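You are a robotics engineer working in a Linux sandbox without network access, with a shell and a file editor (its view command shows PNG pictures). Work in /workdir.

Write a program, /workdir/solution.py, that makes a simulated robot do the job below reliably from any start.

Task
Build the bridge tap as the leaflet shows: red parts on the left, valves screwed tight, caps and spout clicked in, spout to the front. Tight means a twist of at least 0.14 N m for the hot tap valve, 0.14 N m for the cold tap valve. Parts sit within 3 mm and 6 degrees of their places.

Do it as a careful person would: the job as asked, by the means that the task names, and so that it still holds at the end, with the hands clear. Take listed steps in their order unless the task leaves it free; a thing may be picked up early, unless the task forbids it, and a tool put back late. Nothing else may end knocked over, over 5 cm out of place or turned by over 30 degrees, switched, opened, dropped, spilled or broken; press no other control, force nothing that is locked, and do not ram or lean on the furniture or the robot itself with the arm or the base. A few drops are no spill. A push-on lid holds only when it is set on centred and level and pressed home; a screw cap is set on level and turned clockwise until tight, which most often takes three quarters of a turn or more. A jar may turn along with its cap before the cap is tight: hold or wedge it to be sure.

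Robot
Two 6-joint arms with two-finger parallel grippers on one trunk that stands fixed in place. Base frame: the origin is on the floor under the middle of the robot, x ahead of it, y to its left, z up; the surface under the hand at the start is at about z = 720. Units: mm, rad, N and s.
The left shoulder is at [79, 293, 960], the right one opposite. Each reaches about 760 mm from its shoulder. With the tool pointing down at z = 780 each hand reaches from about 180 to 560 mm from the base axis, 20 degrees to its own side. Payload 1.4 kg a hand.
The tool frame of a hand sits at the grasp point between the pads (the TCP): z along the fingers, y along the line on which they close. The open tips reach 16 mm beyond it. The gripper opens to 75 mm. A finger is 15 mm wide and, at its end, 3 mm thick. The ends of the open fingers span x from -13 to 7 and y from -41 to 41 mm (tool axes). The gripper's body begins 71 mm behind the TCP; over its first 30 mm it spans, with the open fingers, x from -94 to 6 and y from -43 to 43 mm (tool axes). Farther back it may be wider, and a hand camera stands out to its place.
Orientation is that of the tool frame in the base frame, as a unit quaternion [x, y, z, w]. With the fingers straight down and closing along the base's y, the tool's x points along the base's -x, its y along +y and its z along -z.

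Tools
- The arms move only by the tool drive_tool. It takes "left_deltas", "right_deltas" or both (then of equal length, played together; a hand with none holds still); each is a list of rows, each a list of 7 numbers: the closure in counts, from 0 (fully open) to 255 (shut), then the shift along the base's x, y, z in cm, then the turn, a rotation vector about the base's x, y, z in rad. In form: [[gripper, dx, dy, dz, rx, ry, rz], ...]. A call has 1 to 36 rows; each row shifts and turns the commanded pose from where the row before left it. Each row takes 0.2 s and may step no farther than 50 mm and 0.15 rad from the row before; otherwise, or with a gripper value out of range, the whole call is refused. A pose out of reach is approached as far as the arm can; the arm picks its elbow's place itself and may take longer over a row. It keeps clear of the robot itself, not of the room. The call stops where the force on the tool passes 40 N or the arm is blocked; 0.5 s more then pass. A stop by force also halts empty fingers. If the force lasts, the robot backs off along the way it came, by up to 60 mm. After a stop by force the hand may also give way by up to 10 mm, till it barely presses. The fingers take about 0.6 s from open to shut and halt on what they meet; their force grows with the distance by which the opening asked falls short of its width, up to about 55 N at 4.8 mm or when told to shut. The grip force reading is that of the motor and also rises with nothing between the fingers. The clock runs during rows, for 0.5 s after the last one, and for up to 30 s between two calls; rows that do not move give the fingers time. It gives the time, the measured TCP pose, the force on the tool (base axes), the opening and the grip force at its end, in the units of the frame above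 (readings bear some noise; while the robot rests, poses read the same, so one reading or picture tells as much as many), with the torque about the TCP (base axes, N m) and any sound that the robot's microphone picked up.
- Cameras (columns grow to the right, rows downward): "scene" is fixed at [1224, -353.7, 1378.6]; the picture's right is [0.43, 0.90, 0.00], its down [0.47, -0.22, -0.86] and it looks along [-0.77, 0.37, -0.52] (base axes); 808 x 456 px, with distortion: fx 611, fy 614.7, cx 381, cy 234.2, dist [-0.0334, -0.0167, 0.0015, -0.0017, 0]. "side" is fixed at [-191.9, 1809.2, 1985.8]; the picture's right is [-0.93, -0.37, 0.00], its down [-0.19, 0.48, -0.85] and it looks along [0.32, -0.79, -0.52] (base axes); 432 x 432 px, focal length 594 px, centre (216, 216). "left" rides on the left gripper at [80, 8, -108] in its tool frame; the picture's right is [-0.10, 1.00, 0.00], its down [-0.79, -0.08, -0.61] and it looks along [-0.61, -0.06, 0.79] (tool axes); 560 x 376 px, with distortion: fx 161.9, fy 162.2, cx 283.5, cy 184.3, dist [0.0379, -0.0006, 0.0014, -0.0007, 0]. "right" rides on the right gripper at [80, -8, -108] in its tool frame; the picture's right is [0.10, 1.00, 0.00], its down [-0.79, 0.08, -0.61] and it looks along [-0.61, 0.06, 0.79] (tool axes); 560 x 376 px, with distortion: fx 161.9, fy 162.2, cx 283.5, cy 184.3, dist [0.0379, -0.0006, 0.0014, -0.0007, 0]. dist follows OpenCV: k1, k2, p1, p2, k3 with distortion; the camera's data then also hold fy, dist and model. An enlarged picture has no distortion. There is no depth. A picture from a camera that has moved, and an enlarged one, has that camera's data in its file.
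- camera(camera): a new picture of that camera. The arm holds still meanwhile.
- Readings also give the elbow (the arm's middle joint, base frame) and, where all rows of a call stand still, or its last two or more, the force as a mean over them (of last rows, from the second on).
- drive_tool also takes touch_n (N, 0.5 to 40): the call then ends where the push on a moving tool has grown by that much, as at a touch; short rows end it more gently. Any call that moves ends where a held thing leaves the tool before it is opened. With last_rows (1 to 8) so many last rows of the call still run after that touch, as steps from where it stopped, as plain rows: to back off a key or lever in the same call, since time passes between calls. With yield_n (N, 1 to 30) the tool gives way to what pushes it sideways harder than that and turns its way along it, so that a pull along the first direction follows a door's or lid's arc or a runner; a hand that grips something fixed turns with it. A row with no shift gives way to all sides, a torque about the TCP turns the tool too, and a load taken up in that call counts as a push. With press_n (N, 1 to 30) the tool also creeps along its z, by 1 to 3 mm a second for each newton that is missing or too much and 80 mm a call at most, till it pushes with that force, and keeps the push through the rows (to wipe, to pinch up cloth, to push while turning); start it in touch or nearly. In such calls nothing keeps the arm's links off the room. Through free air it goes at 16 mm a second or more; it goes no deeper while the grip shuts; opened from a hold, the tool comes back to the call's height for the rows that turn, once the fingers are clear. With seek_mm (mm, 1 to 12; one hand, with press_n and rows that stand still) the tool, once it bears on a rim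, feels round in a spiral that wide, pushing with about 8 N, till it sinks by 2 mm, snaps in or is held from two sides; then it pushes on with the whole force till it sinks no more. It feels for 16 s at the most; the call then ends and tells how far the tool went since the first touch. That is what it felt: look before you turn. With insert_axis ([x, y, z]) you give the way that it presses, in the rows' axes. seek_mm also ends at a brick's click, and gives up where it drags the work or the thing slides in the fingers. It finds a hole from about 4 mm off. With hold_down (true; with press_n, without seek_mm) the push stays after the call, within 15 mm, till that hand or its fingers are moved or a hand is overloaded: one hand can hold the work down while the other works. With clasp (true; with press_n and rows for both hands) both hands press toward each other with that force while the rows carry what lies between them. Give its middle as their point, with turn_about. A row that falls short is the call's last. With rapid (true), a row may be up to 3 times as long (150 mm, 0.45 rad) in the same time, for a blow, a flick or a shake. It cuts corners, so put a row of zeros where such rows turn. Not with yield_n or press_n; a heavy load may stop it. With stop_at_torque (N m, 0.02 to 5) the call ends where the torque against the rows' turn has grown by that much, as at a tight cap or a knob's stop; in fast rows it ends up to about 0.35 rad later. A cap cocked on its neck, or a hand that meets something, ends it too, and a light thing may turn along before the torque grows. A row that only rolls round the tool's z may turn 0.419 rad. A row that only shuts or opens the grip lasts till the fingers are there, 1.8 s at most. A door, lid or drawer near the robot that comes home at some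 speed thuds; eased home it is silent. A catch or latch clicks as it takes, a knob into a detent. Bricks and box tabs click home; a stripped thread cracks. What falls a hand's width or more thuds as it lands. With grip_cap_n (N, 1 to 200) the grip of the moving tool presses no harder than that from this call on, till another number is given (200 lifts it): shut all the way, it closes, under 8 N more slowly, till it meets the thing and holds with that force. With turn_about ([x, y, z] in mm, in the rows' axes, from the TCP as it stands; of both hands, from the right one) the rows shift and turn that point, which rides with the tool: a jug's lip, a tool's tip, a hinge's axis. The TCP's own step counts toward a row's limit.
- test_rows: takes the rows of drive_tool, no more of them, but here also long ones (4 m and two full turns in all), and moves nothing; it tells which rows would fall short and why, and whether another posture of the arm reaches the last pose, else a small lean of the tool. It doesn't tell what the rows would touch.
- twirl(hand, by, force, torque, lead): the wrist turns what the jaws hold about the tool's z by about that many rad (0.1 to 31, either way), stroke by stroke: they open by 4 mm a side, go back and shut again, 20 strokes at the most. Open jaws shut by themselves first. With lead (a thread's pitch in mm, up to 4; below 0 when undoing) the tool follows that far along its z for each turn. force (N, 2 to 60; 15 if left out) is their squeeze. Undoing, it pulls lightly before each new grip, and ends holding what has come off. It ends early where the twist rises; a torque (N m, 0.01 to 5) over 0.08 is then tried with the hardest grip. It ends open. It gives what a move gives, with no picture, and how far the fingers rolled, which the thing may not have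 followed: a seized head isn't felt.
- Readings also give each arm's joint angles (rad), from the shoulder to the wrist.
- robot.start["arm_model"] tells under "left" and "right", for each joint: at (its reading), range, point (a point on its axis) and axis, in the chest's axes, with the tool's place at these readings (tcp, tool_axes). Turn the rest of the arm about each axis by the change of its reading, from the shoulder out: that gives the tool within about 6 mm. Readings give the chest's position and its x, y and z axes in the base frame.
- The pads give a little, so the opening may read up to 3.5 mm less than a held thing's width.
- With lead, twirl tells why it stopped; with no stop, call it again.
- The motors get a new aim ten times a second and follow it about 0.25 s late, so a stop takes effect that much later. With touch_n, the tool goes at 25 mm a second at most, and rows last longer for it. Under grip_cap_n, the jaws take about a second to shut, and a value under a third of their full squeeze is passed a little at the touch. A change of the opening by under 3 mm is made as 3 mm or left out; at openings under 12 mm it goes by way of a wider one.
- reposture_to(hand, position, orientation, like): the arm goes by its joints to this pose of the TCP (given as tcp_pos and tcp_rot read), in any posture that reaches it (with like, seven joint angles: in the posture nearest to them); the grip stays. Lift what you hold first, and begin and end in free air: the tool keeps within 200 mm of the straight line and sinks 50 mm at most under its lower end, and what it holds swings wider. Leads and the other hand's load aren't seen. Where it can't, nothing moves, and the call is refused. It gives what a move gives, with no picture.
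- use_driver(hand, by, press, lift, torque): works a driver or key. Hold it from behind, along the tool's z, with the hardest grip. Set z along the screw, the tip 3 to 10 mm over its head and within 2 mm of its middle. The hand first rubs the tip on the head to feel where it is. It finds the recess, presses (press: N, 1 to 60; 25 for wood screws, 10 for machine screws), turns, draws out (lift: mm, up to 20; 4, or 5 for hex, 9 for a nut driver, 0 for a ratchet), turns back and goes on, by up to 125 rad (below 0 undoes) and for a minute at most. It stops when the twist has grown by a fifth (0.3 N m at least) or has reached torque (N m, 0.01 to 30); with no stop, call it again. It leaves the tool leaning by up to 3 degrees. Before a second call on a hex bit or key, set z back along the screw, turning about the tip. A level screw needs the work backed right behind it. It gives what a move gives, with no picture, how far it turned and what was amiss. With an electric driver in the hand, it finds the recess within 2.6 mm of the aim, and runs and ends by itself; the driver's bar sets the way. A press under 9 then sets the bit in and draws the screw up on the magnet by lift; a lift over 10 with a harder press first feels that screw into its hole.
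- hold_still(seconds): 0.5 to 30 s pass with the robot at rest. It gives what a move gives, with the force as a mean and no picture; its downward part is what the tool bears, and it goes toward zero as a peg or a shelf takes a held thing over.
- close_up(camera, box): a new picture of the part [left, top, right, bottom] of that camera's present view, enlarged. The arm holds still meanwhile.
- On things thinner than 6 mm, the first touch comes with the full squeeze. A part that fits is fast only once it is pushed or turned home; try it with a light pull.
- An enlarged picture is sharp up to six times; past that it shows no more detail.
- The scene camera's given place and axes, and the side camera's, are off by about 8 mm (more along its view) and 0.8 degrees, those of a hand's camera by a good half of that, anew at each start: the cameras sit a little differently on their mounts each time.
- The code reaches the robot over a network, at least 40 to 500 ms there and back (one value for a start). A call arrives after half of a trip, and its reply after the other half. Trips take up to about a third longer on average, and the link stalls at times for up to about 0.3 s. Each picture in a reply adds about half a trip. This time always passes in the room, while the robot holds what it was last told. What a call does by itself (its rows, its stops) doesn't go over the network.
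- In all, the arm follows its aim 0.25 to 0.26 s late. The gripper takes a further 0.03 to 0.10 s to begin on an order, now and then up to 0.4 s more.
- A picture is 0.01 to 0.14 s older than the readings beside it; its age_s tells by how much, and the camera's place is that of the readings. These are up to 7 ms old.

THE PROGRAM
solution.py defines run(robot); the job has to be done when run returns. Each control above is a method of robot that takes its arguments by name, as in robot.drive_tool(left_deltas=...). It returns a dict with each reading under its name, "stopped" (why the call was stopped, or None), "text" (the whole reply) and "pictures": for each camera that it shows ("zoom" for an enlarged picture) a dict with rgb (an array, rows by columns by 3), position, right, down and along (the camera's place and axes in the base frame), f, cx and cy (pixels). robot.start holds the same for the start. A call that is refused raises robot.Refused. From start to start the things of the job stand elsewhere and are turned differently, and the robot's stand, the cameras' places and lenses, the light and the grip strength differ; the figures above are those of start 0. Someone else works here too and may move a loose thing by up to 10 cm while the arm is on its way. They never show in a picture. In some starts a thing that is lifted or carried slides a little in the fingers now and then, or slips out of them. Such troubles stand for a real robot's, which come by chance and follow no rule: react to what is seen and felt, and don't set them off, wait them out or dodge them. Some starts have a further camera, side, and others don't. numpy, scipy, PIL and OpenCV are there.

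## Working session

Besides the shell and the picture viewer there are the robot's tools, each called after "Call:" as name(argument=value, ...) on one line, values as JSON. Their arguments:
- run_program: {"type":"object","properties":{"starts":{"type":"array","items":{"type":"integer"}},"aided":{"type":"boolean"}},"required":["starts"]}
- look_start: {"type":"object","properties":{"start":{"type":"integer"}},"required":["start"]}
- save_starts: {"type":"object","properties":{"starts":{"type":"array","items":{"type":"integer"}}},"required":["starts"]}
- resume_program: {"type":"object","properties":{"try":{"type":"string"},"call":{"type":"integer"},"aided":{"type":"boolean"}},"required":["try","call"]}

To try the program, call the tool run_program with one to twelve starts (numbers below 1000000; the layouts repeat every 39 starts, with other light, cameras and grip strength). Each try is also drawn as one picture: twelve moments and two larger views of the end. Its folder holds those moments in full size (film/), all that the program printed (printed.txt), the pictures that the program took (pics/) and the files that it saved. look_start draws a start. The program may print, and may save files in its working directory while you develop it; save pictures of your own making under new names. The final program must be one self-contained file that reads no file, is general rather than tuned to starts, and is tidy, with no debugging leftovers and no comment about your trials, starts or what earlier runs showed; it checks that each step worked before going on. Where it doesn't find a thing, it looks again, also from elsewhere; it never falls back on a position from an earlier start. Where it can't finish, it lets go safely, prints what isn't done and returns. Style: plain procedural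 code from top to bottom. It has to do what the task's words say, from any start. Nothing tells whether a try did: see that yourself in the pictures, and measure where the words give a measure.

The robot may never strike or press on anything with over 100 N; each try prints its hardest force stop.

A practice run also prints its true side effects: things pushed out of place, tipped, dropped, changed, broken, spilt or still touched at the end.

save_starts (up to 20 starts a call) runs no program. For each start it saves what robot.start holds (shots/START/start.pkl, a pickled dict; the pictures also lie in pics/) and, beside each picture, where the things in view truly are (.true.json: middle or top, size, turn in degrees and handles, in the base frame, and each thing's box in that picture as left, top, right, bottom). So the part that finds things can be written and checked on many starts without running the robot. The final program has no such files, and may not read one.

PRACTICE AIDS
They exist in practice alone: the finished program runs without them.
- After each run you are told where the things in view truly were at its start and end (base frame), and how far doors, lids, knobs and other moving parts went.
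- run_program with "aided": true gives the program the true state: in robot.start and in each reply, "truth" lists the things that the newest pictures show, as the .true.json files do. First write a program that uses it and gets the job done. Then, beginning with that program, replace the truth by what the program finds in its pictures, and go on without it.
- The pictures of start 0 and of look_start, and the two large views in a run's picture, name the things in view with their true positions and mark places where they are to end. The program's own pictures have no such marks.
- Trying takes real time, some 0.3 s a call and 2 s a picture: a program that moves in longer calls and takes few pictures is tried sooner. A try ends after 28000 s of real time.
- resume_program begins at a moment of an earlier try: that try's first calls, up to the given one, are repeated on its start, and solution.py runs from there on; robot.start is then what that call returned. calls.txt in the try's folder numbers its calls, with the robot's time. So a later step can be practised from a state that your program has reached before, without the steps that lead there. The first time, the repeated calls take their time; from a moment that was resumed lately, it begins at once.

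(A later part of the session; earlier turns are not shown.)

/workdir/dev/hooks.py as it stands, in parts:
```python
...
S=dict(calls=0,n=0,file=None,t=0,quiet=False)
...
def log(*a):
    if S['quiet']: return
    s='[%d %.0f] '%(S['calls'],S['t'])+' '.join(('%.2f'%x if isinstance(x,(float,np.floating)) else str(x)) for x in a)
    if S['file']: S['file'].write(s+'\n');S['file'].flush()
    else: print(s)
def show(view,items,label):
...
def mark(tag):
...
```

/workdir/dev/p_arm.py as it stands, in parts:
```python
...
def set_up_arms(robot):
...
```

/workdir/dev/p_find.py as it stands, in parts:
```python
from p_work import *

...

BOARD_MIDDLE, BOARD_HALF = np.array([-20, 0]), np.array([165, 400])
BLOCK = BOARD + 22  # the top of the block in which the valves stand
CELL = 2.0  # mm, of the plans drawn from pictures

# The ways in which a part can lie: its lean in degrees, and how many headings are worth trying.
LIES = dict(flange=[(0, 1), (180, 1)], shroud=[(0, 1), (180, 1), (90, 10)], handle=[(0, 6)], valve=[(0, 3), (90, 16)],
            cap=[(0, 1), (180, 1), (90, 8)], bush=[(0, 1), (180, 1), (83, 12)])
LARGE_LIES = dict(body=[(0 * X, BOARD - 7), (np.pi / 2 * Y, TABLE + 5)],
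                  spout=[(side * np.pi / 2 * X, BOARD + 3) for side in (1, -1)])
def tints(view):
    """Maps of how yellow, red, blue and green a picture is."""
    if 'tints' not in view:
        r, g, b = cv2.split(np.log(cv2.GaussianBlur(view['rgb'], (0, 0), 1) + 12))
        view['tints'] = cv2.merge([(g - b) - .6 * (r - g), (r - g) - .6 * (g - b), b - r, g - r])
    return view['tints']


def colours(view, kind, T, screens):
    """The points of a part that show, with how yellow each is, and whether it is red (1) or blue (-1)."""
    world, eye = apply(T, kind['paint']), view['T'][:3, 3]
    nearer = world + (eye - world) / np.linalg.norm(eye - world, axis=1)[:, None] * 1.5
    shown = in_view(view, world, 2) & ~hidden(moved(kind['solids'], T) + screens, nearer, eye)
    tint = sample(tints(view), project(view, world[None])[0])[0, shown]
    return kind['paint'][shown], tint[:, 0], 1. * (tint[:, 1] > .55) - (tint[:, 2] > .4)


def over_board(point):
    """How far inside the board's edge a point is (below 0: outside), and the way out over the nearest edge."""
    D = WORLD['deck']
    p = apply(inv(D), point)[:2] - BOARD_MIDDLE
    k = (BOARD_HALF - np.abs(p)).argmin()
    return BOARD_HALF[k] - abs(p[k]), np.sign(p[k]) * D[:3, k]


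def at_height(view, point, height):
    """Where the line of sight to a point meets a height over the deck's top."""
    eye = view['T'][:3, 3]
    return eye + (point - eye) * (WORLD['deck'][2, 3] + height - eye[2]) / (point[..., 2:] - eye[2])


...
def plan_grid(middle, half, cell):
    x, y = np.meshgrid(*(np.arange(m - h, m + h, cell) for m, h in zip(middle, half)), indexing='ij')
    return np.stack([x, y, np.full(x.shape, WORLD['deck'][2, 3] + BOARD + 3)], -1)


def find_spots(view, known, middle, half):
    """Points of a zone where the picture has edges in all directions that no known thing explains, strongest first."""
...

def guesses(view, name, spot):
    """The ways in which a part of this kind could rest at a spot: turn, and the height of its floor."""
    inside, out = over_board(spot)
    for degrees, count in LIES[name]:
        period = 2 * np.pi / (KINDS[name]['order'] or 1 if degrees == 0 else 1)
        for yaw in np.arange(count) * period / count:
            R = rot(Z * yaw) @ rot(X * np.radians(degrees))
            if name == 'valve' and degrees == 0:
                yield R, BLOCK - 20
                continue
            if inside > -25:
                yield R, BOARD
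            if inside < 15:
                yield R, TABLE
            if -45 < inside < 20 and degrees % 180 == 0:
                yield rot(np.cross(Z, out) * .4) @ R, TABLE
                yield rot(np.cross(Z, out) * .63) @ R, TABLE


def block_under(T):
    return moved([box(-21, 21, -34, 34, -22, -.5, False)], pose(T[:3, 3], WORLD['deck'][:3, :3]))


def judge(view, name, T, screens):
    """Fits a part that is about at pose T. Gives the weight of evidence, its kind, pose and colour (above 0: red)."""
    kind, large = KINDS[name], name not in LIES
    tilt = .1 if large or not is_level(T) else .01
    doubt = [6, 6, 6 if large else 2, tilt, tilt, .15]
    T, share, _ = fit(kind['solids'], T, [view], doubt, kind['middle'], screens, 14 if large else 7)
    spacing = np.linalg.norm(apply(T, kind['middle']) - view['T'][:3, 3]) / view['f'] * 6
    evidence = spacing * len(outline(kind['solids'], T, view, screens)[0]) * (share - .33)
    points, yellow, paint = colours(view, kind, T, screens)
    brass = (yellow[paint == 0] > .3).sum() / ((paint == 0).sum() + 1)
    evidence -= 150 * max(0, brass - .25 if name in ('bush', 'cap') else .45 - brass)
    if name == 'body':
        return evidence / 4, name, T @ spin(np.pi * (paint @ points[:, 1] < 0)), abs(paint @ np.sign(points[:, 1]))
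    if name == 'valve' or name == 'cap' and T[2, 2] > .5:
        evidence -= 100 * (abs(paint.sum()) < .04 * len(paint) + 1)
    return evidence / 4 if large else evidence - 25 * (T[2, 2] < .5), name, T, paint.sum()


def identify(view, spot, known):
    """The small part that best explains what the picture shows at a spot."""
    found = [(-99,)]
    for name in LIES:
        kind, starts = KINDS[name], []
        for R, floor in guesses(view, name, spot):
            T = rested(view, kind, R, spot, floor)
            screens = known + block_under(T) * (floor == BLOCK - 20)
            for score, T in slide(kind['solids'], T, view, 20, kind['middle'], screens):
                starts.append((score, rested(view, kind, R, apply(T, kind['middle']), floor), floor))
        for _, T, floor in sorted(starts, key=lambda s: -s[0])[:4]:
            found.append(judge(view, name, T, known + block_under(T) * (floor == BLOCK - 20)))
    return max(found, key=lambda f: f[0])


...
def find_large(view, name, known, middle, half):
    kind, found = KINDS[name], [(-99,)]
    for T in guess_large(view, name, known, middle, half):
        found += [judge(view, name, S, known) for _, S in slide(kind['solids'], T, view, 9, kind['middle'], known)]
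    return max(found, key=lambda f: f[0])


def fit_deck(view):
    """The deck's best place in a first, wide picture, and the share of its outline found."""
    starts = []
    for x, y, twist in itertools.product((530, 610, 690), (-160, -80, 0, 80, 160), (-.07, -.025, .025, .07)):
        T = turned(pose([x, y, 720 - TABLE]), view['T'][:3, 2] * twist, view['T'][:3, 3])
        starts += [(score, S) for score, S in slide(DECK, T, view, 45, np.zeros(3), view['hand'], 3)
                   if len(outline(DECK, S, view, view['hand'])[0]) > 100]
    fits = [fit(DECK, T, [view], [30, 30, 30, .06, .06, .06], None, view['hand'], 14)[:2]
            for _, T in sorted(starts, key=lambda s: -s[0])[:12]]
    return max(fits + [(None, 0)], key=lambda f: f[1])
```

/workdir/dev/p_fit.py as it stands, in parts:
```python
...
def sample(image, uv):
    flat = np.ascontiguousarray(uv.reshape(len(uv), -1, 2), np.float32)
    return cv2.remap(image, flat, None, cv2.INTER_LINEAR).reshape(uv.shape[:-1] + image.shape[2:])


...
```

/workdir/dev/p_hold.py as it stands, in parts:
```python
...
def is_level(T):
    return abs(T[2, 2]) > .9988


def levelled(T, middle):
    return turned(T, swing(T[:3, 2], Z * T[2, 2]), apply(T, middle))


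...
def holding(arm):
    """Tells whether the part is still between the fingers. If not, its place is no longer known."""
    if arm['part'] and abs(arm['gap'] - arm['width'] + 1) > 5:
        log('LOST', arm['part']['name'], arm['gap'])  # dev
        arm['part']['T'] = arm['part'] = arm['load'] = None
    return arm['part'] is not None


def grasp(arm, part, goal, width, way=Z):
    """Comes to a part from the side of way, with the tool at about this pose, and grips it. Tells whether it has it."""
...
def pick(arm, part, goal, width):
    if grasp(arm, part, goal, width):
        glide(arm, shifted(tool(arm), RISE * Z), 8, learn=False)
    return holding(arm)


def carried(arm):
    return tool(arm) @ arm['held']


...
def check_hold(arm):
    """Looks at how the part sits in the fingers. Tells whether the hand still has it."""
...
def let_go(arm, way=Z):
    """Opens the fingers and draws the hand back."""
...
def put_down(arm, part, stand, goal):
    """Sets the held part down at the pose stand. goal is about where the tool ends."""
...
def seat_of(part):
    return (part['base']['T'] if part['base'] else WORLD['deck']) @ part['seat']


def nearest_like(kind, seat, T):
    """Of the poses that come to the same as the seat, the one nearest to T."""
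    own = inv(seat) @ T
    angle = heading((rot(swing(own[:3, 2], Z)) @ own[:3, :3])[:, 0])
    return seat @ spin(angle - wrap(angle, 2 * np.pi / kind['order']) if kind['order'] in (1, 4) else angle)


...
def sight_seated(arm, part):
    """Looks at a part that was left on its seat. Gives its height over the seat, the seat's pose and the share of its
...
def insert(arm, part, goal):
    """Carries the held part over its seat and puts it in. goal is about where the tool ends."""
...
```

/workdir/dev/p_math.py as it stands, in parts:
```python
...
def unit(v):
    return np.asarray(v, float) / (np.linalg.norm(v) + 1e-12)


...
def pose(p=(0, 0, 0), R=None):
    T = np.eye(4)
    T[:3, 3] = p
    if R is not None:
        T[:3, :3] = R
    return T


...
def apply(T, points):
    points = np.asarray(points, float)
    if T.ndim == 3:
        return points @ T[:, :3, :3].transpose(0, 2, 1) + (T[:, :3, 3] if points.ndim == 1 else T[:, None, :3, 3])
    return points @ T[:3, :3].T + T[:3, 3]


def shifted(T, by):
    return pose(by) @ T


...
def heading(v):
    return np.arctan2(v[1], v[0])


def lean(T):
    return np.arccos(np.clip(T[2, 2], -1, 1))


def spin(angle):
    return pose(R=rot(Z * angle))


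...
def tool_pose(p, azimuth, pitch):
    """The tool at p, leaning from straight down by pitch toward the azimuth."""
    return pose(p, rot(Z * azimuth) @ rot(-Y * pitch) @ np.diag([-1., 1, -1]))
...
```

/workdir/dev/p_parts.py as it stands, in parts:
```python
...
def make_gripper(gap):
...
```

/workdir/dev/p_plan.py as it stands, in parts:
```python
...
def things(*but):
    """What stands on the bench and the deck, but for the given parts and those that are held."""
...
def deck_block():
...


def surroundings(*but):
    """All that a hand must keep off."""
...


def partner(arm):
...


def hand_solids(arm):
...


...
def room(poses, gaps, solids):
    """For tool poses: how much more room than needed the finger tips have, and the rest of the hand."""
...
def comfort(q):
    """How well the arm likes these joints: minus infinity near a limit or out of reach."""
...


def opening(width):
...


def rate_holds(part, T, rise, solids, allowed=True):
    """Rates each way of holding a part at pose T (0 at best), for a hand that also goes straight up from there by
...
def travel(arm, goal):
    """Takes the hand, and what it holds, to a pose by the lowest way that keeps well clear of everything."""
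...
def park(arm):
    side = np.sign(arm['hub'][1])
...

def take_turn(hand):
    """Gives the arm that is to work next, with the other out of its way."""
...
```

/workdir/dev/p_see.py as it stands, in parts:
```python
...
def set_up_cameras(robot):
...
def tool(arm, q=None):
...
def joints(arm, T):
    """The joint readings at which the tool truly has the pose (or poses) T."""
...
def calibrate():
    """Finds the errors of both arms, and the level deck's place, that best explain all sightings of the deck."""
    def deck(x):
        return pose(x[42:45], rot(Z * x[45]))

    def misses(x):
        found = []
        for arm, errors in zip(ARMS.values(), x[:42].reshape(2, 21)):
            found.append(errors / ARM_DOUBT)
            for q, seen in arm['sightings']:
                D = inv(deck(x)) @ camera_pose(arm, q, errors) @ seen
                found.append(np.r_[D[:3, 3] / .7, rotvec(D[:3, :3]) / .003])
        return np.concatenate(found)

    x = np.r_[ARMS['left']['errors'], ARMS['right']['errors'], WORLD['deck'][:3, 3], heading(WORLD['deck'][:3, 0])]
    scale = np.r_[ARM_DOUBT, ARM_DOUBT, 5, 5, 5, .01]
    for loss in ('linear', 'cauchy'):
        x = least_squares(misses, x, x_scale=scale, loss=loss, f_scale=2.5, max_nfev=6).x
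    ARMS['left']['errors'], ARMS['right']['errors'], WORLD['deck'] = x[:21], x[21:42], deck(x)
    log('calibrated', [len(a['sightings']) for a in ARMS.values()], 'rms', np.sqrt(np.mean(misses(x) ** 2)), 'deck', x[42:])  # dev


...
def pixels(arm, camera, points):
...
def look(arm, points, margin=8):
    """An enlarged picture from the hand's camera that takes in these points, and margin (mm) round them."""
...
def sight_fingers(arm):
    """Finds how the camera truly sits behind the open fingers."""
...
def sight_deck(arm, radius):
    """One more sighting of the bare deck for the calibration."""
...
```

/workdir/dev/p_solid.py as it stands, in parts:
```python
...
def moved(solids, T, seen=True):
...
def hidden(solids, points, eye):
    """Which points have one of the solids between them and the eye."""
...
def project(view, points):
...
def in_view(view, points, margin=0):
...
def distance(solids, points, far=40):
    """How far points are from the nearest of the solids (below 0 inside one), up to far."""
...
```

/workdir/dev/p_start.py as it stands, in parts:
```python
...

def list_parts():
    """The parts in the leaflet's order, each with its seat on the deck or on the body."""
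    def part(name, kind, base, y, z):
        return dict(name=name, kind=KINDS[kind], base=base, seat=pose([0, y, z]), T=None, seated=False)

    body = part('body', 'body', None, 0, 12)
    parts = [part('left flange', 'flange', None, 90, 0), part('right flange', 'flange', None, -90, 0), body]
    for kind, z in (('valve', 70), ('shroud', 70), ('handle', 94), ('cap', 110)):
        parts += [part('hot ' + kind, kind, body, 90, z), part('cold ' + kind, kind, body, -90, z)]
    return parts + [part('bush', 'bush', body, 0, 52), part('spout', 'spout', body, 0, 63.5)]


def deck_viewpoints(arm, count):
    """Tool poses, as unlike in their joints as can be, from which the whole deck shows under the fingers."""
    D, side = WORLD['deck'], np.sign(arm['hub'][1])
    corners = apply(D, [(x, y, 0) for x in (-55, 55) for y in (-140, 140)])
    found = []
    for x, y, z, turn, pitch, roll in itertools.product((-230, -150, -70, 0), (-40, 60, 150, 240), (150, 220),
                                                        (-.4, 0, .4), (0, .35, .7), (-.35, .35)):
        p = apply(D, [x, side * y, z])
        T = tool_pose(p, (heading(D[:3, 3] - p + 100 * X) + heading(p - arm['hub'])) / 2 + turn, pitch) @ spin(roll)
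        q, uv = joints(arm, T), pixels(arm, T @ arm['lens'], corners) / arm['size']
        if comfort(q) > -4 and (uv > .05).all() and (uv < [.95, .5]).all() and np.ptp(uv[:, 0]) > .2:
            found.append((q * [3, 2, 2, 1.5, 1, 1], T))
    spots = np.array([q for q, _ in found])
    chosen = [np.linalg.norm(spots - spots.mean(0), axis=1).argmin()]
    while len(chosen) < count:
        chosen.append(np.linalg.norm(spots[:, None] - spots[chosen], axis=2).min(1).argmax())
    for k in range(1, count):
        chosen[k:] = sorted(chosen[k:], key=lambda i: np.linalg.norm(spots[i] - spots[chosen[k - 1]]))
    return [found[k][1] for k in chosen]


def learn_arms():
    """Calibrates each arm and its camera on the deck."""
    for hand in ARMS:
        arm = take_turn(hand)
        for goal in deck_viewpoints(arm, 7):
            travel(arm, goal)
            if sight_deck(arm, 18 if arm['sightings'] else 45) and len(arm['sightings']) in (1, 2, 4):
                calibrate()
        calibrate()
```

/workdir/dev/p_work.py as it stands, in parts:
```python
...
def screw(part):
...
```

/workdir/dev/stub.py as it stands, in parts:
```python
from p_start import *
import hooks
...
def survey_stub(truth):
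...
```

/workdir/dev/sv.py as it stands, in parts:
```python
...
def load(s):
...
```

```bash
cd /workdir/dev; python3 - <<'E'
s=open('p_find.py').read()
s=s.replace("BOARD_MIDDLE, BOARD_HALF = np.array([-20, 0]), np.array([165, 400])\n","")
s=s.replace("CELL = 2.0  # mm, of the plans drawn from pictures\n","CELL = 2.0  # mm, of the plans drawn from pictures\nLIKELY, SURE = 25, 55  # weights of evidence\n")
s=s.replace("shroud=[(0, 1), (180, 1), (90, 10)]","shroud=[(0, 1), (180, 1), (100, 10)]")
i=s.index('def over_board(');j=s.index('def at_height(')
s=s[:i]+'''def red_end(view, T, screens):
    """Above 0 where the body's left pillar has the red band: the farther from 0, the surer."""
    ring = np.array([(np.cos(a), np.sin(a), 0) for a in np.arange(24) * np.pi / 12])
    total = 0
    for side in (1, -1):
        band, below = (apply(T, r * ring + [0, 90 * side, z]) for r, z in ((16.3, 58.5), (17.8, 44)))
        shown = in_view(view, band, 2) & ~hidden(moved(KINDS['body']['solids'], T) + screens, band, view['T'][:3, 3])
        green = sample(tints(view), project(view, np.array([below, band]))[0])[..., 3]
        total += side * (green[0] - green[1])[shown].sum()
    return total


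def over_board(points):
    """How far inside the board's edge points are (below 0: outside), across and along it."""
    return BOARD_HALF - np.abs(apply(inv(WORLD['deck']), points)[..., :2] - BOARD_MIDDLE)


'''+s[j:]
i=s.index('def guesses(');j=s.index('def block_under(')
s=s[:i]+'''def guesses(view, sort, spot):
    """The ways in which a part of this sort could rest at a spot: its turn, and the height of its floor."""
    D, edge = WORLD['deck'], over_board(spot).argmin()
    inside, out = over_board(spot)[edge], D[:3, edge] * np.sign((apply(inv(D), spot)[:2] - BOARD_MIDDLE)[edge])
    on_deck = (np.abs(apply(inv(D), at_height(view, spot, 8))[:2]) < [60, 145]).all()
    floors = [BOARD] * int(inside > -25) + [TABLE] * int(inside < 15) + [0] * int(on_deck)
    for degrees, count in LIES[sort]:
        period = 2 * np.pi / (KINDS[sort]['order'] or 1 if degrees == 0 else 1)
        for yaw in np.arange(count) * period / count:
            R = rot(Z * yaw) @ rot(X * np.radians(degrees))
            for floor in floors + [BLOCK - 20] * (sort == 'valve' and degrees == 0):
                yield R, floor
            for tilt in (.4, .63) if -45 < inside < 20 and degrees % 180 == 0 and sort != 'valve' else ():
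                yield rot(np.cross(Z, out) * tilt) @ R, TABLE


'''+s[j:]
i=s.index("    if name == 'body':");j=s.index('def identify(')
s=s[:i]+'''    if name == 'valve' or name == 'cap' and T[2, 2] > .5:
        evidence += 20 if abs(paint.sum()) > .04 * len(paint) + 1 else -100
    return evidence / 4 if large else evidence - 25 * (T[2, 2] < .5), name, T, paint.sum()


'''+s[j:]
s=s.replace("points, yellow, paint = colours(","yellow, paint = colours(").replace("return kind['paint'][shown], tint[:, 0]","return tint[:, 0]").replace("The points of a part that show, with how yellow each is, and whether it is red (1) or blue (-1).","For each point of a part that shows: how yellow it is, and whether it is red (1) or blue (-1).")
import re
s=re.sub(r"\bname\b(?!')","sort",s)
i=s.index('def fit_deck(');deck=s[i:];s=s[:i]
s+='''def middle_of(part):
    return apply(part['T'], part['kind']['middle'])


def loose_parts():
    return [p for p in WORLD['parts'] if not p['seated'] and all(p is not arm['part'] for arm in ARMS.values())]


def note(evidence, sort, T, paint):
    """Enters a find in the list of parts, in place of a weaker one if need be."""
    kind = KINDS[sort]
    T = levelled(T, kind['middle']) if is_level(T) else T
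    rivals = [p for p in loose_parts() if p['T'] is not None and (
        distance(moved(kind['solids'], T), apply(p['T'], p['kind']['skin'])) < -1).mean() > .1
        or p['T'] is not None and np.linalg.norm(middle_of(p) - apply(T, kind['middle'])) < 15]
    slots = [p for p in loose_parts() if p['sort'] == sort and (sort not in ('cap', 'valve') or p['side'] * paint >= 0)]
    if not slots or any(p['evidence'] > evidence for p in rivals):
        return
    for p in rivals:
        p['T'] = None
    part = min(slots, key=lambda p: -1 if p['T'] is None else p['evidence'])
    if part['T'] is None or part['evidence'] < evidence:
        part.update(T=T, evidence=evidence)
        height = middle_of(part)[2] - WORLD['deck'][2, 3]
        if sort == 'valve' and is_level(T) and abs(height - BLOCK - 14) < 5 or sort == 'spout' and height > BOARD + 15:
            WORLD['rests'] = WORLD['rests'] + (block_under(T) if sort == 'valve' else rests_under(T))


def rests_under(T):
    low, high = sorted(-np.sign(T[2, 1]) * np.array([10, 24]))
    return moved([box(-16, 16, low, high, 50, 60, False), box(-145, 20, low, high, 138, 148, False)], T)


def is_sure(part):
    return part['T'] is not None and part['evidence'] > SURE


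def known_things():
    return things(*[p for p in loose_parts() if not is_sure(p)])


def tell_ends(arm, find):
    """Looks closely at both pillars of a found body, and turns its pose so that the red band is on its left."""
    evidence, sort, T, _ = find
    views = [look(arm, apply(T, [(0, y, 0), (0, y, 70)]), 20) for y in (-90, 90)]
    T = fit(KINDS[sort]['solids'], T, views, [3, 3, 3, .03, .03, .03], KINDS[sort]['middle'], views[0]['hand'], 10)[0]
    red = sum(red_end(view, T, view['hand']) for view in views)
    [show(view, [(KINDS[sort]['solids'], T)], 'ends %.1f' % red) for view in views]  # dev
    return min(evidence, LIKELY + 15 * abs(red)), sort, T @ spin(np.pi * (red < 0)), 0


def scan(arm, middle, half, on_deck):
    """Finds the parts in a zone that the hand's camera overlooks."""
    corners = plan_grid(middle, half, 20).reshape(-1, 3)
    view = look(arm, corners, 0)
    hands = view['hand'] + hand_solids(partner(arm))
    for part in loose_parts():
        if part['sort'] in LARGE_LIES and not is_sure(part):
            find = find_large(view, part['sort'], hands + deck_block()[:1] + known_things(), middle, half)
            if find[0] > LIKELY:
                show(view, [(part['kind']['solids'], find[2])], 'find %s %.0f %s' % (find[1], find[0], find[2][:3, 3].round()))  # dev
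                note(*(tell_ends(arm, find) if part['sort'] == 'body' else find))
    close = None
    for spot in find_spots(view, hands + known_things() + ([] if on_deck else deck_block()), middle, half)[:14]:
        around = spot + 36 * np.r_[np.eye(3), -np.eye(3)[:2]]
        if any(p['sort'] in LIES and not is_sure(p) for p in loose_parts()) and not hidden(known_things(), spot[None], view['T'][:3, 3]):
            if close is None or not in_view(close, around).all():
                close = look(arm, around)
            find = identify(close, spot, hands + known_things())
            show(close, [(KINDS[find[1]]['solids'], find[2])] if len(find) > 1 else [], 'spot %s: %s' % (spot[:2].round(), len(find) > 1 and '%s %.0f T%.0f %s' % (find[1], find[0], np.degrees(lean(find[2])), find[2][:3, 3].round())))  # dev
            if find[0] > LIKELY:
                note(*find)


def survey(wanted, near, thorough=False):
    """Looks over the bench from one place after another, from y = near on, till the wanted parts are found."""
    x, y, z = WORLD['deck'][:3, 3]
    places = [(-230, -70), (-230, -300), (-230, 70), (-230, 300)]
    if thorough:
        places = [(-300, side) for side in (-20, -190, -460, 20, 190, 460)] + [(-150, side) for side in (-170, -400, 170, 400)]
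    places.sort(key=lambda place: (place[1] * (near - y) <= 0, abs(y + place[1] - near)))
    for ahead, aside in places:
        arm = take_turn('left' if aside > 0 else 'right')
        p = np.array([max(x + ahead, 270), y + aside, z + 250])
        for pitch, middle in ((0, p[0] - 15), (.5, p[0] + 240)):
            goal = tool_pose(p, .35 * heading(p - arm['hub']), pitch)
            if comfort(joints(arm, goal)) > -30 and not all(is_sure(part) for part in wanted):
                arm['grip'] = 0
                travel(arm, goal)
                scan(arm, [middle, p[1]], [160, 200], thorough)
        if all(is_sure(part) for part in wanted):
            break
    log('SURVEY', [(p['name'], p['T'] is not None and (int(p['evidence']), middle_of(p).round(), int(np.degrees(lean(p['T']))))) for p in loose_parts()])  # dev
    return all(part['T'] is not None for part in wanted)
'''
open('p_find.py','w').write(s)

t=open('p_start.py').read()
t=t.replace('from p_work import *','from p_stage import *')
i=t.index('def list_parts(');j=t.index('def deck_viewpoints(')
t=t[:i]+'''def list_parts():
    """The parts in the leaflet's order, each with its seat on the deck or on the body."""
    def part(sort, base, side, height):
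        return dict(name={1: 'hot ', -1: 'cold ', 0: ''}[side] + sort, sort=sort, kind=KINDS[sort], base=base, side=side,
                    seat=pose([0, 90 * side, height]), T=None, seated=False, evidence=0, moves=0)

    body = part('body', None, 0, 12)
    parts = [part('flange', None, 1, 0), part('flange', None, -1, 0), body]
    for sort, height in (('valve', 70), ('shroud', 70), ('handle', 94), ('cap', 110.8)):
        parts += [part(sort, body, 1, height), part(sort, body, -1, height)]
    return parts + [part('bush', body, 0, 52), part('spout', body, 0, 63.5)]


'''+deck+'''

def find_deck():
    """Looks for the deck from one place after another."""
    for hand, y, pitch in (('left', 60, .45), ('left', 170, .55), ('right', -60, .45), ('right', -170, .55)):
        arm = take_turn(hand)
        travel(arm, tool_pose([350, y, 1000], -y / 600, pitch))
        view = look(arm, np.array([(x, y, 720 - TABLE) for x in (470, 760) for y in (-280, 300)]), 0)
        T, share = fit_deck(view)
        show(view, [(DECK, T)] if share else [], 'first %.2f' % share)  # dev
        if share > .45:
            WORLD['deck'] = pose(T[:3, 3], rot(Z * heading(T[:3, 0])))
            arm['sightings'].append((view['q'], inv(view['T']) @ T))
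            calibrate()
            return True
    return False


'''+t[j:]
t=t.replace("sight_deck(arm, 18 if arm['sightings'] else 45) and len(arm['sightings']) in (1, 2, 4)","sight_deck(arm, 18 if len(arm['sightings']) > 1 else 45) and len(arm['sightings']) in (1, 2, 4)")
open('p_start.py','w').write(t)
E
cat > p_stage.py <<'E'
from p_find import *

# ---------------------------------------------------------------- planning a part's way to its seat

STANDS = dict(body=[0 * Y, np.pi / 2 * Y, -np.pi / 2 * Y], spout=[np.pi / 2 * X, -np.pi / 2 * X])


def rate_seat(part, solids):
    """Rates the holds for putting a part in. The hand must be over its axis, and the camera must see its lower end."""
    kind = part['kind']
    ends = np.array([apply(inv(hold), kind['tip'] - 16 * Z) for hold in kind['holds']])
    sees = [pixels(arm, arm['lens'], ends)[:, 1] > 4 for arm in ARMS.values()]
    centred = np.linalg.norm(apply(kind['holds'], PAD)[:, :2], axis=1) < 1
    scores, poses = rate_holds(part, seat_of(part), kind['clear'] + 18, solids, np.array(sees) & centred)
    return 1.5 * scores, poses


def find_stands(part):
    """Free places where a part could be set down, in each of its turns, with the holds rated by reach alone."""
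    kind, D = part['kind'], WORLD['deck']
    plan = plan_grid([400, D[1, 3]], [300, 520], 5)
    others = FRAME + deck_block() + things(part)
    free = np.min([distance(others, plan + h * Z, 70) for h in (-8, 6, 25, 90)], axis=0)
    maps = np.dstack([free, over_board(plan).min(-1)]).astype(np.float32)
    spots = np.array([(x, y) for y in np.arange(-330, 331, 20) + D[1, 3] for x in np.arange(250, D[0, 3] - 60, 15)])
    stands = []
    for lie in STANDS.get(part['sort'], [0 * Z]):
        clear = None
        for yaw in np.arange({1: 24, 4: 6}.get(kind['order'], 1)) * np.pi / 12:
            R = rot(Z * yaw) @ rot(lie)
            points = (kind['skin'][::1 + len(kind['skin']) // 150] - kind['middle']) @ R.T
            low = ((kind['skin'] - kind['middle']) @ R[2]).min()
            room_left, inside = cv2.split(sample(maps, ((spots[:, None] + points[:, :2] - plan[0, 0, :2]) / 5)[..., ::-1]))
            feet = inside[:, points[:, 2] < low + 6]
            floor = np.where(feet.min(1) > 6, BOARD, np.where(inside.max(1) < -12, TABLE, np.nan))
            worth = np.where(np.isfinite(floor), room_left.min(1) - np.abs(spots[:, 0] - 400) / 12, -99)
            for band in np.array_split(np.arange(len(spots)), 7 if kind['order'] == 1 else 14):
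                k = band[worth[band].argmax()]
                if np.isfinite(floor[k]) and room_left[k].min() > 16:
                    T = pose(np.r_[spots[k], D[2, 3] + floor[k] - low] - R @ kind['middle'], R)
                    if clear is None:
                        ground = [box(-900, 900, -900, 900, 0, D[2, 3] + floor[k])] + moved(kind['solids'], T)
                        clear = np.minimum(*room(T @ kind['holds'], opening(kind['widths']) + 3, ground)) > 0
                    scores = rate_holds(part, T, RISE, [], clear)[0] - max(0, 40 - room_left[k].min()) / 10
                    stands.append(dict(T=T, scores=scores, poses=None))
    return stands


def plan_ahead(part, start, home, stands, solids, direct=True):
    """The best hand and hold to go on with, given the scores of coming by each. Gives its score, the hand's and the
    hold's number, and the stand on which to set the part down next (None: straight to the seat)."""
    toll = 6 + 3 * part['moves'] + 20 * (part['sort'] == 'valve')
    while stands:
        scores, value = np.array([stand['scores'] for stand in stands]), home
        for _ in range(3):
            staged = scores + (scores + value).max((1, 2))[:, None, None] - toll
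            value = np.maximum(home, staged.max(0))
        total = start + (value if direct else staged.max(0))
        h, k = np.unravel_index(total.argmax(), total.shape)
        if direct and home[h, k] >= value[h, k] or not np.isfinite(total[h, k]):
            return total[h, k], h, k, None
        stand = stands[staged[:, h, k].argmax()]
        if stand['poses'] is not None:
            return total[h, k], h, k, stand
        exact, stand['poses'] = rate_holds(part, stand['T'], RISE, solids, np.isfinite(stand['scores']))
        stand['scores'] = np.minimum(exact, stand['scores'])
    h, k = np.unravel_index((start + home).argmax(), home.shape)
    return (start + home)[h, k], h, k, None


def rate_meeting(part, giver, hold, width):
    """For a part that one hand holds so, rates each hold by which the other could take it over in the air.
    Gives the scores, and the poses of both tools."""
    kind, taker, side = part['kind'], partner(giver), np.sign(giver['hub'][1])
    holds = (kind['turns'][None] @ kind['holds'][:, None]).reshape(-1, 4, 4)
    gaps = np.repeat(opening(kind['widths']) + 3, len(kind['turns']))
    hand = moved(make_gripper(width) + make_gripper(opening(width)), hold)
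    spare = np.min([np.minimum(*room(holds @ pose(-back * Z), gaps, hand)) for back in (0, 15, RISE)], axis=0)
    usable = np.flatnonzero((spare > 3) & (np.minimum(*room(holds, gaps, kind['solids'])) > 0))
    meetings = np.array([tool_pose([x, side * y, WORLD['deck'][2, 3] + z], -side * azimuth, pitch) @ spin(roll)
                         for x, y, z, azimuth, pitch, roll in itertools.product(
                             (380, 450), (-50, 50), (210, 280), (.3, .7, 1.1, 1.5), (.5, .9, 1.3, 1.7), np.arange(-2, 3) * .75)])
    ease = np.minimum(*(comfort(joints(giver, meetings @ pose(-back * Z))) for back in (0, RISE)))
    meetings, ease = meetings[ease > -8], ease[ease > -8]
    scores = np.full((len(holds), len(meetings)), -np.inf)
    takes = (meetings @ inv(hold))[None] @ holds[usable, None]
    scores[usable] = np.minimum(*(comfort(joints(taker, takes @ pose(-back * Z))) for back in (0, RISE))) + ease
    scores[usable] += np.minimum(spare[usable, None], 10) / 2 - 5 - 3 * (holds[usable, None, :3, 2] @ hold[:3, 2] + 1)
    scores = scores.reshape(len(kind['holds']), -1)
    turn, meeting = np.unravel_index(scores.argmax(1), (len(kind['turns']), len(meetings)))
    return scores.max(1), meetings[meeting], meetings[meeting] @ inv(hold) @ kind['turns'][turn] @ kind['holds']


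def choose_twin(part, home, solids_but):
    """Where two loose parts are alike, takes the one that is easier to bring to this part's seat."""
    twins = [p for p in loose_parts() if p['sort'] == part['sort'] and p['T'] is not None]
    if part['sort'] in ('flange', 'shroud', 'handle') and len(twins) == 2:
        best = max(twins, key=lambda p: max((rate_holds(p, p['T'], RISE, solids_but(p))[0] + home).max(), -50)
                   + part['side'] * p['T'][1, 3] / 150)
        for key in ('T', 'evidence'):
            best[key], part[key] = part[key], best[key]


def plan_move(part):
    """How to take a part one stage on: the hand that picks it and how, a meeting of the hands if the other is to take
    it over, and the stand on which to set it down if it cannot go straight to its seat."""
    choose_twin(part, rate_seat(part, surroundings(part))[0], surroundings)
    kind, solids, arms = part['kind'], surroundings(part), list(ARMS.values())
    now, grips = rate_holds(part, part['T'], RISE, solids)
    home, goals = rate_seat(part, solids)
    stands = find_stands(part) if (now + home).max() < -8 - 3 * part['moves'] else []
    score, h, k, stand = plan_ahead(part, now, home, stands, solids)
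    plan = dict(score=score, arm=arms[h], grip=grips[h, k], width=kind['widths'][k], meeting=None, last=(h, k), stand=stand)
    if score < -25 and kind['order'] != 1:
        for h, k in zip(*np.unravel_index(np.argsort(-now, axis=None)[:8], now.shape)):
            if np.isfinite(now[h, k]):
                start = np.full(now.shape, -np.inf)
                start[1 - h], gives, takes = rate_meeting(part, arms[h], inv(part['T']) @ grips[h, k], kind['widths'][k])
                score, _, then, stand = plan_ahead(part, start + now[h, k] - 6, home, stands, solids)
                if score > plan['score']:
                    plan = dict(score=score, arm=arms[h], grip=grips[h, k], width=kind['widths'][k], last=(1 - h, then),
                                meeting=(gives[then], takes[then], kind['widths'][then]), stand=stand)
    plan['goal'] = (plan['stand']['poses'] if plan['stand'] else goals)[plan['last']] if np.isfinite(plan['score']) else None
    log('PLAN', part['name'], plan['score'], plan['arm']['hand'], 'meeting' * bool(plan['meeting']), plan['stand'] and plan['stand']['T'][:3, 3], len(stands), plan['last'], now[plan['last']], home[plan['last']])  # dev
    return plan


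def hand_over(giver, part, give, take, width):
    """Passes the held part to the other hand in the air. Gives the arm that then holds it, if any."""
    taker = partner(giver)
    travel(giver, give)
    if not check_hold(giver):
        return None
    for attempt in range(3):
        part['T'] = carried(giver)
        goal = part['T'] @ inv(give @ giver['planned']) @ take
        if holding(giver) and grasp(taker, part, goal, width, -goal[:3, 2]):
            let_go(giver, -tool(giver)[:3, 2])
            park(giver)
            return taker if check_hold(taker) else None
    park(taker)
    return giver if holding(giver) else None


def set_aside(arm, part):
    """Sets the held part down on the best free place that this hand reaches."""
    solids, own = surroundings(part), inv(arm['held'])
    stands = [stand['T'] for stand in find_stands(part)]
    goals = np.array([T @ turn @ own for T in stands for turn in part['kind']['turns']])
    scores = np.minimum(*(comfort(joints(arm, shifted(goals, h * Z))) for h in (0, RISE)))
    tips, rest = room(goals, np.full(len(goals), opening(arm['width'])), solids)
    k = (np.maximum(scores, -99) + 3 * np.minimum(np.minimum(tips + 4, rest), 5)).argmax()
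    put_down(arm, part, stands[k // len(part['kind']['turns'])], goals[k])
E
cat > p_main.py <<'E'
from p_start import *

# ---------------------------------------------------------------- the job

def leave_seated(arm, part):
    """Lets go of a part that is in its seat, and looks whether it stays there."""
    T = tool(arm)
    let_go(arm, unit(.3 * Z - T[:3, 2]) if part['sort'] == 'spout' else Z)
    part['T'] = nearest_like(part['kind'], seat_of(part), part['T']) @ pose(THREAD * Z * (part['sort'] == 'valve'))
    height, _, share = sight_seated(arm, part)
    part['seated'] = share > .25 and abs(height - THREAD * (part['sort'] == 'valve')) < 3
    if part['seated'] and part['sort'] != 'valve':
        part['T'] = nearest_like(part['kind'], seat_of(part), part['T'])


def install(part):
    """Brings a part to its seat, by as many stages and tries as it takes. Tells whether it is there."""
    last = WORLD['deck'][1, 3]
    for attempt in range(12):
        mark(part['name'])  # dev
        if part['T'] is None and not (survey([part], last) or survey([part], last, True)):
            return False
        plan = plan_move(part)
        if plan['goal'] is None:
            return False
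        arm, last = take_turn(plan['arm']['hand']), middle_of(part)[1]
        planned = inv(plan['grip']) @ part['T']
        if not pick(arm, part, plan['grip'], plan['width']):
            continue
        if plan['meeting']:
            arm['planned'] = planned
            arm = hand_over(arm, part, *plan['meeting'])
            if arm is plan['arm']:
                set_aside(arm, part)
            if arm is None or arm is plan['arm']:
                continue
        last = plan['goal'][1, 3]
        if plan['stand']:
            part['moves'] += 1
            put_down(arm, part, plan['stand']['T'], plan['goal'])
        elif insert(arm, part, plan['goal']):
            leave_seated(arm, part)
        elif holding(arm):
            set_aside(arm, part)
        if part['seated']:
            return True
    return False


def build():
    """Does the job. Gives what is not done."""
    parts = WORLD['parts']
    for arm in ARMS.values():
        park(arm)
        sight_fingers(arm)
    if not find_deck():
        return 'the deck was not found'
    learn_arms()
    mark('calibrated')  # dev
    survey(parts, WORLD['deck'][1, 3] - 1)
    return assemble()


def assemble():
    for part in WORLD['parts']:
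        if not part['seated'] and not install(part):
            return 'the %s and the parts after it are not fitted' % part['name']
        if part['sort'] == 'valve' and not part.get('tight'):
            mark('screw ' + part['name'])  # dev
            part['tight'] = screw(part) or screw(part)
            if not part['tight']:
                return 'the %s is not tight, and the parts after it are not fitted' % part['name']
    mark('end')  # dev


def run(robot):
    set_up_arms(robot)
    set_up_cameras(robot)
    WORLD.update(deck=pose([600, 0, 720 - TABLE]), parts=list_parts(), rests=[])
    left_to_do = build()
    for arm in ARMS.values():
        park(arm)
    print('Not done: ' + left_to_do if left_to_do else 'The tap is built.')
E
sed -i 's/from p_start import/from p_main import/' stub.py
cat > /tmp/b.py <<'E'
import sys;sys.path.insert(0,'/workdir/dev')
from sv import *
import time,os
os.chdir('/workdir');sys.path.insert(0,'.');import lay
def setup(s):
    class R: start=pickle.load(open('shots/%d/start.pkl'%s,'rb'))
    set_up_arms(R);set_up_cameras(R)
    truth=lay.truth(s)
    if s==32: truth=[t for t in load(32)['views'][0]['truth'] if 'oak' in t['name']]+truth
    dk=np.array([t['centre'] for t in truth if 'oak' in t['name']][0])-[0,0,2]
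    WORLD.update(deck=pose(dk),parts=list_parts(),rests=[]);survey_stub(truth)
    for p in WORLD['parts']:
        p['evidence']=99
        if p['sort'] in('spout','valve'): continue
        t=min(truth,key=lambda t:np.linalg.norm(np.array(t['centre'])[:2]-middle_of(p)[:2])+99*(p['sort'] not in t['name']));c=np.array(t['centre'],float)
        if t['tilt']:
            R=p['T'][:3,:3]
            if p['sort']=='body' and t['tilt']<10: R=rot(np.cross(Z,-R[:,1]*np.sign(R[0,1]))*np.radians(t['tilt']))@R
            elif p['sort']=='body': R=rot(Z*np.radians(t['yaw']+90))@rot(Y*np.pi/2*SIDE)
            else: R=rot(-Y*np.radians(t['tilt']))@R
            p['T']=pose(c-R@p['kind']['middle'],R)
SIDE=1
if __name__=='__main__':
  hooks.S['quiet']=True
  for s in map(int,sys.argv[1:]):
    setup(s);t=time.time();o=[]
    for p in WORLD['parts']:
        w=''
        for n in range(5):
            plan=plan_move(p);w+='%s%s%.0f'%(plan['arm']['hand'][0].upper(),'x'*bool(plan['meeting']),max(-99,plan['score']))
            if plan['stand']: p['T']=plan['stand']['T'];p['moves']+=1;w+='>'
            else: break
        p['T']=seat_of(p);p['seated']=True;o.append(p['sort'][:2]+':'+w)
    print(s,' '.join(o),'%.0fs'%(time.time()-t),flush=True)
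E
(python3 /tmp/b.py 15 8 14 > /tmp/r1.txt 2>&1 &  python3 /tmp/b.py 18 26 24 >/tmp/r2.txt 2>&1; wait); cat /tmp/r1.txt /tmp/r2.txt
```

```text
15 fl:L-0 fl:L-5 bo:R-4 va:R-1 va:R-1 sh:L-0 sh:R-0 ha:L-1 ha:R-1 ca:L-0 ca:R-0 bu:R-0 sp:L-10 6s
8 fl:L-0 fl:R-0 bo:R-7 va:R-1 va:R-1 sh:L-1 sh:Rx-10 ha:L-2 ha:R-1 ca:L-0 ca:R-0 bu:L-0 sp:L-11 15s
14 fl:L-0 fl:L-1 bo:L-3 va:R-4 va:R-1 sh:L-0 sh:R-0 ha:L-2 ha:R-2 ca:L-0 ca:L-0 bu:R-6 sp:L-13 6s
18 fl:L-1 fl:R-0 bo:L-7 va:R-3 va:R-1 sh:L-0 sh:R-0 ha:R-14>L-8 ha:R-10>R-4 ca:R-9>L-3 ca:R-0 bu:R-0 sp:L-99 9s
26 fl:L-1 fl:R-3 bo:L-9 va:R-7 va:R-1 sh:L-3 sh:R-3 ha:L-4 ha:R-4 ca:L-0 ca:R-0 bu:L-1 sp:L-99 5s
24 fl:L-0 fl:L-7>R-0 bo:L-4 va:R-1 va:R-1 sh:L-1 sh:R-0 ha:L-1 ha:R-1 ca:L-0 ca:R-0 bu:Lx-10 sp:L-12 15s
```

```bash
cd /workdir/dev; cat > /tmp/c.py <<'E'
import sys;sys.path.insert(0,'/tmp')
from b import *
for s in (18,26,37,13,21,15):
    setup(s);P=WORLD['parts'];p=P[-1]
    for q in P[:-1]: q['T']=seat_of(q);q['seated']=True
    kind=p['kind'];sol=surroundings(p)
    def desc(k):
        H=kind['holds'][k];return 'pad%s pitch%.0f az%.0f'%(apply(H,PAD).round(),np.degrees(np.arctan2(H[2,0]*-1,-H[2,2])),np.degrees(heading(H[:3,1]))-90)
    for nm,(sc,po) in (('reach',rate_holds(p,p['T'],RISE,[])),('now',rate_holds(p,p['T'],RISE,sol)),('home',rate_seat(p,sol))):
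        print(s,nm,np.isfinite(sc).sum(1),[(h,desc(k),sc[h,k].round(1),po[h,k][:3,2].round(1)) for h,k in zip(*np.unravel_index(np.argsort(-sc,axis=None)[:2],sc.shape))])
E
python3 /tmp/c.py | sed 's/np.int64//g;s/np.float64//g;s/array//g'
```

```text
18 reach [63  0] [((0), 'pad[  0.   0. 120.] pitch98 az-30', (-2.2), ([ 0.9, -0.1, -0.5])), ((0), 'pad[  0.   0. 120.] pitch105 az-30', (-2.3), ([ 0.8, -0.3, -0.5]))]
18 now [0 0] [((0), 'pad[ 0.  0. 76.] pitch53 az0', (-inf), ([ 0.8,  0.6, -0. ])), ((0), 'pad[ 0.  0. 76.] pitch53 az15', (-inf), ([0.8, 0.6, 0.2]))]
18 home [7 8] [((0), 'pad[ 0.  0. 76.] pitch82 az-60', (-6.5), ([ 0.5, -0.9, -0.1])), ((1), 'pad[ 0.  0. 76.] pitch82 az60', (-7.4), ([ 0.5,  0.9, -0.1]))]
26 reach [72  0] [((0), 'pad[  0.   0. 120.] pitch90 az-30', (-2.3), ([ 0.9,  0. , -0.5])), ((0), 'pad[  0.   0. 120.] pitch98 az-30', (-2.3), ([ 0.9, -0.1, -0.5]))]
26 now [0 0] [((0), 'pad[ 0.  0. 76.] pitch53 az0', (-inf), ([ 0.8,  0.6, -0. ])), ((0), 'pad[ 0.  0. 76.] pitch53 az15', (-inf), ([0.8, 0.6, 0.2]))]
26 home [8 7] [((1), 'pad[ 0.  0. 76.] pitch82 az60', (-6.8), ([ 0.5,  0.9, -0.1])), ((0), 'pad[ 0.  0. 76.] pitch82 az-60', (-7.0), ([ 0.5, -0.9, -0.1]))]
37 reach [118   1] [((0), 'pad[  0.   0. 120.] pitch98 az-45', (-1.9), ([ 0.7, -0.1, -0.7])), ((0), 'pad[  0.   0. 120.] pitch105 az-45', (-2.0), ([ 0.7, -0.3, -0.7]))]
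37 now [0 0] [((0), 'pad[ 0.  0. 76.] pitch53 az0', (-inf), ([ 0.8,  0.6, -0. ])), ((0), 'pad[ 0.  0. 76.] pitch53 az15', (-inf), ([0.8, 0.6, 0.2]))]
37 home [8 9] [((0), 'pad[ 0.  0. 76.] pitch82 az-60', (-5.8), ([ 0.5, -0.9, -0.1])), ((0), 'pad[ 0.  0. 76.] pitch75 az-75', (-6.3), ([ 0.2, -0.9, -0.3]))]
13 reach [147   0] [((0), 'pad[  0.   0. 120.] pitch-90 az-225', (-2.1), ([ 0.7, -0. , -0.7])), ((0), 'pad[  0.   0. 120.] pitch-83 az-225', (-2.1), ([ 0.7,  0.1, -0.7]))]
13 now [0 0] [((0), 'pad[ 0.  0. 76.] pitch53 az0', (-inf), ([ 0.8,  0.6, -0. ])), ((0), 'pad[ 0.  0. 76.] pitch53 az15', (-inf), ([0.8, 0.6, 0.2]))]
13 home [ 9 10] [((1), 'pad[ 0.  0. 76.] pitch82 az60', (-6.1), ([ 0.5,  0.9, -0.1])), ((1), 'pad[ 0.  0. 76.] pitch75 az75', (-6.7), ([ 0.2,  0.9, -0.3]))]
21 reach [118   1] [((0), 'pad[  0.   0. 120.] pitch98 az-45', (-1.9), ([ 0.7, -0.1, -0.7])), ((0), 'pad[  0.   0. 120.] pitch105 az-45', (-2.0), ([ 0.7, -0.3, -0.7]))]
21 now [0 0] [((0), 'pad[ 0.  0. 76.] pitch53 az0', (-inf), ([ 0.8,  0.6, -0. ])), ((0), 'pad[ 0.  0. 76.] pitch53 az15', (-inf), ([0.8, 0.6, 0.2]))]
21 home [8 8] [((0), 'pad[ 0.  0. 76.] pitch82 az-60', (-5.8), ([ 0.5, -0.9, -0.1])), ((0), 'pad[ 0.  0. 76.] pitch75 az-75', (-6.3), ([ 0.2, -0.9, -0.3]))]
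15 reach [166   4] [((0), 'pad[  0.   0. 120.] pitch90 az-60', (-1.7), ([ 0.5,  0. , -0.9])), ((0), 'pad[  0.   0. 120.] pitch98 az-60', (-1.7), ([ 0.5, -0.1, -0.9]))]
15 now [24  0] [((0), 'pad[  0.   0. 120.] pitch90 az-60', (-1.7), ([ 0.5,  0. , -0.9])), ((0), 'pad[  0.   0. 120.] pitch98 az-60', (-1.7), ([ 0.5, -0.1, -0.9]))]
15 home [12 12] [((0), 'pad[ 0.  0. 76.] pitch82 az-60', (-6.0), ([ 0.5, -0.9, -0.1])), ((0), 'pad[ 0.  0. 76.] pitch75 az-75', (-6.7), ([ 0.2, -0.9, -0.3]))]
```

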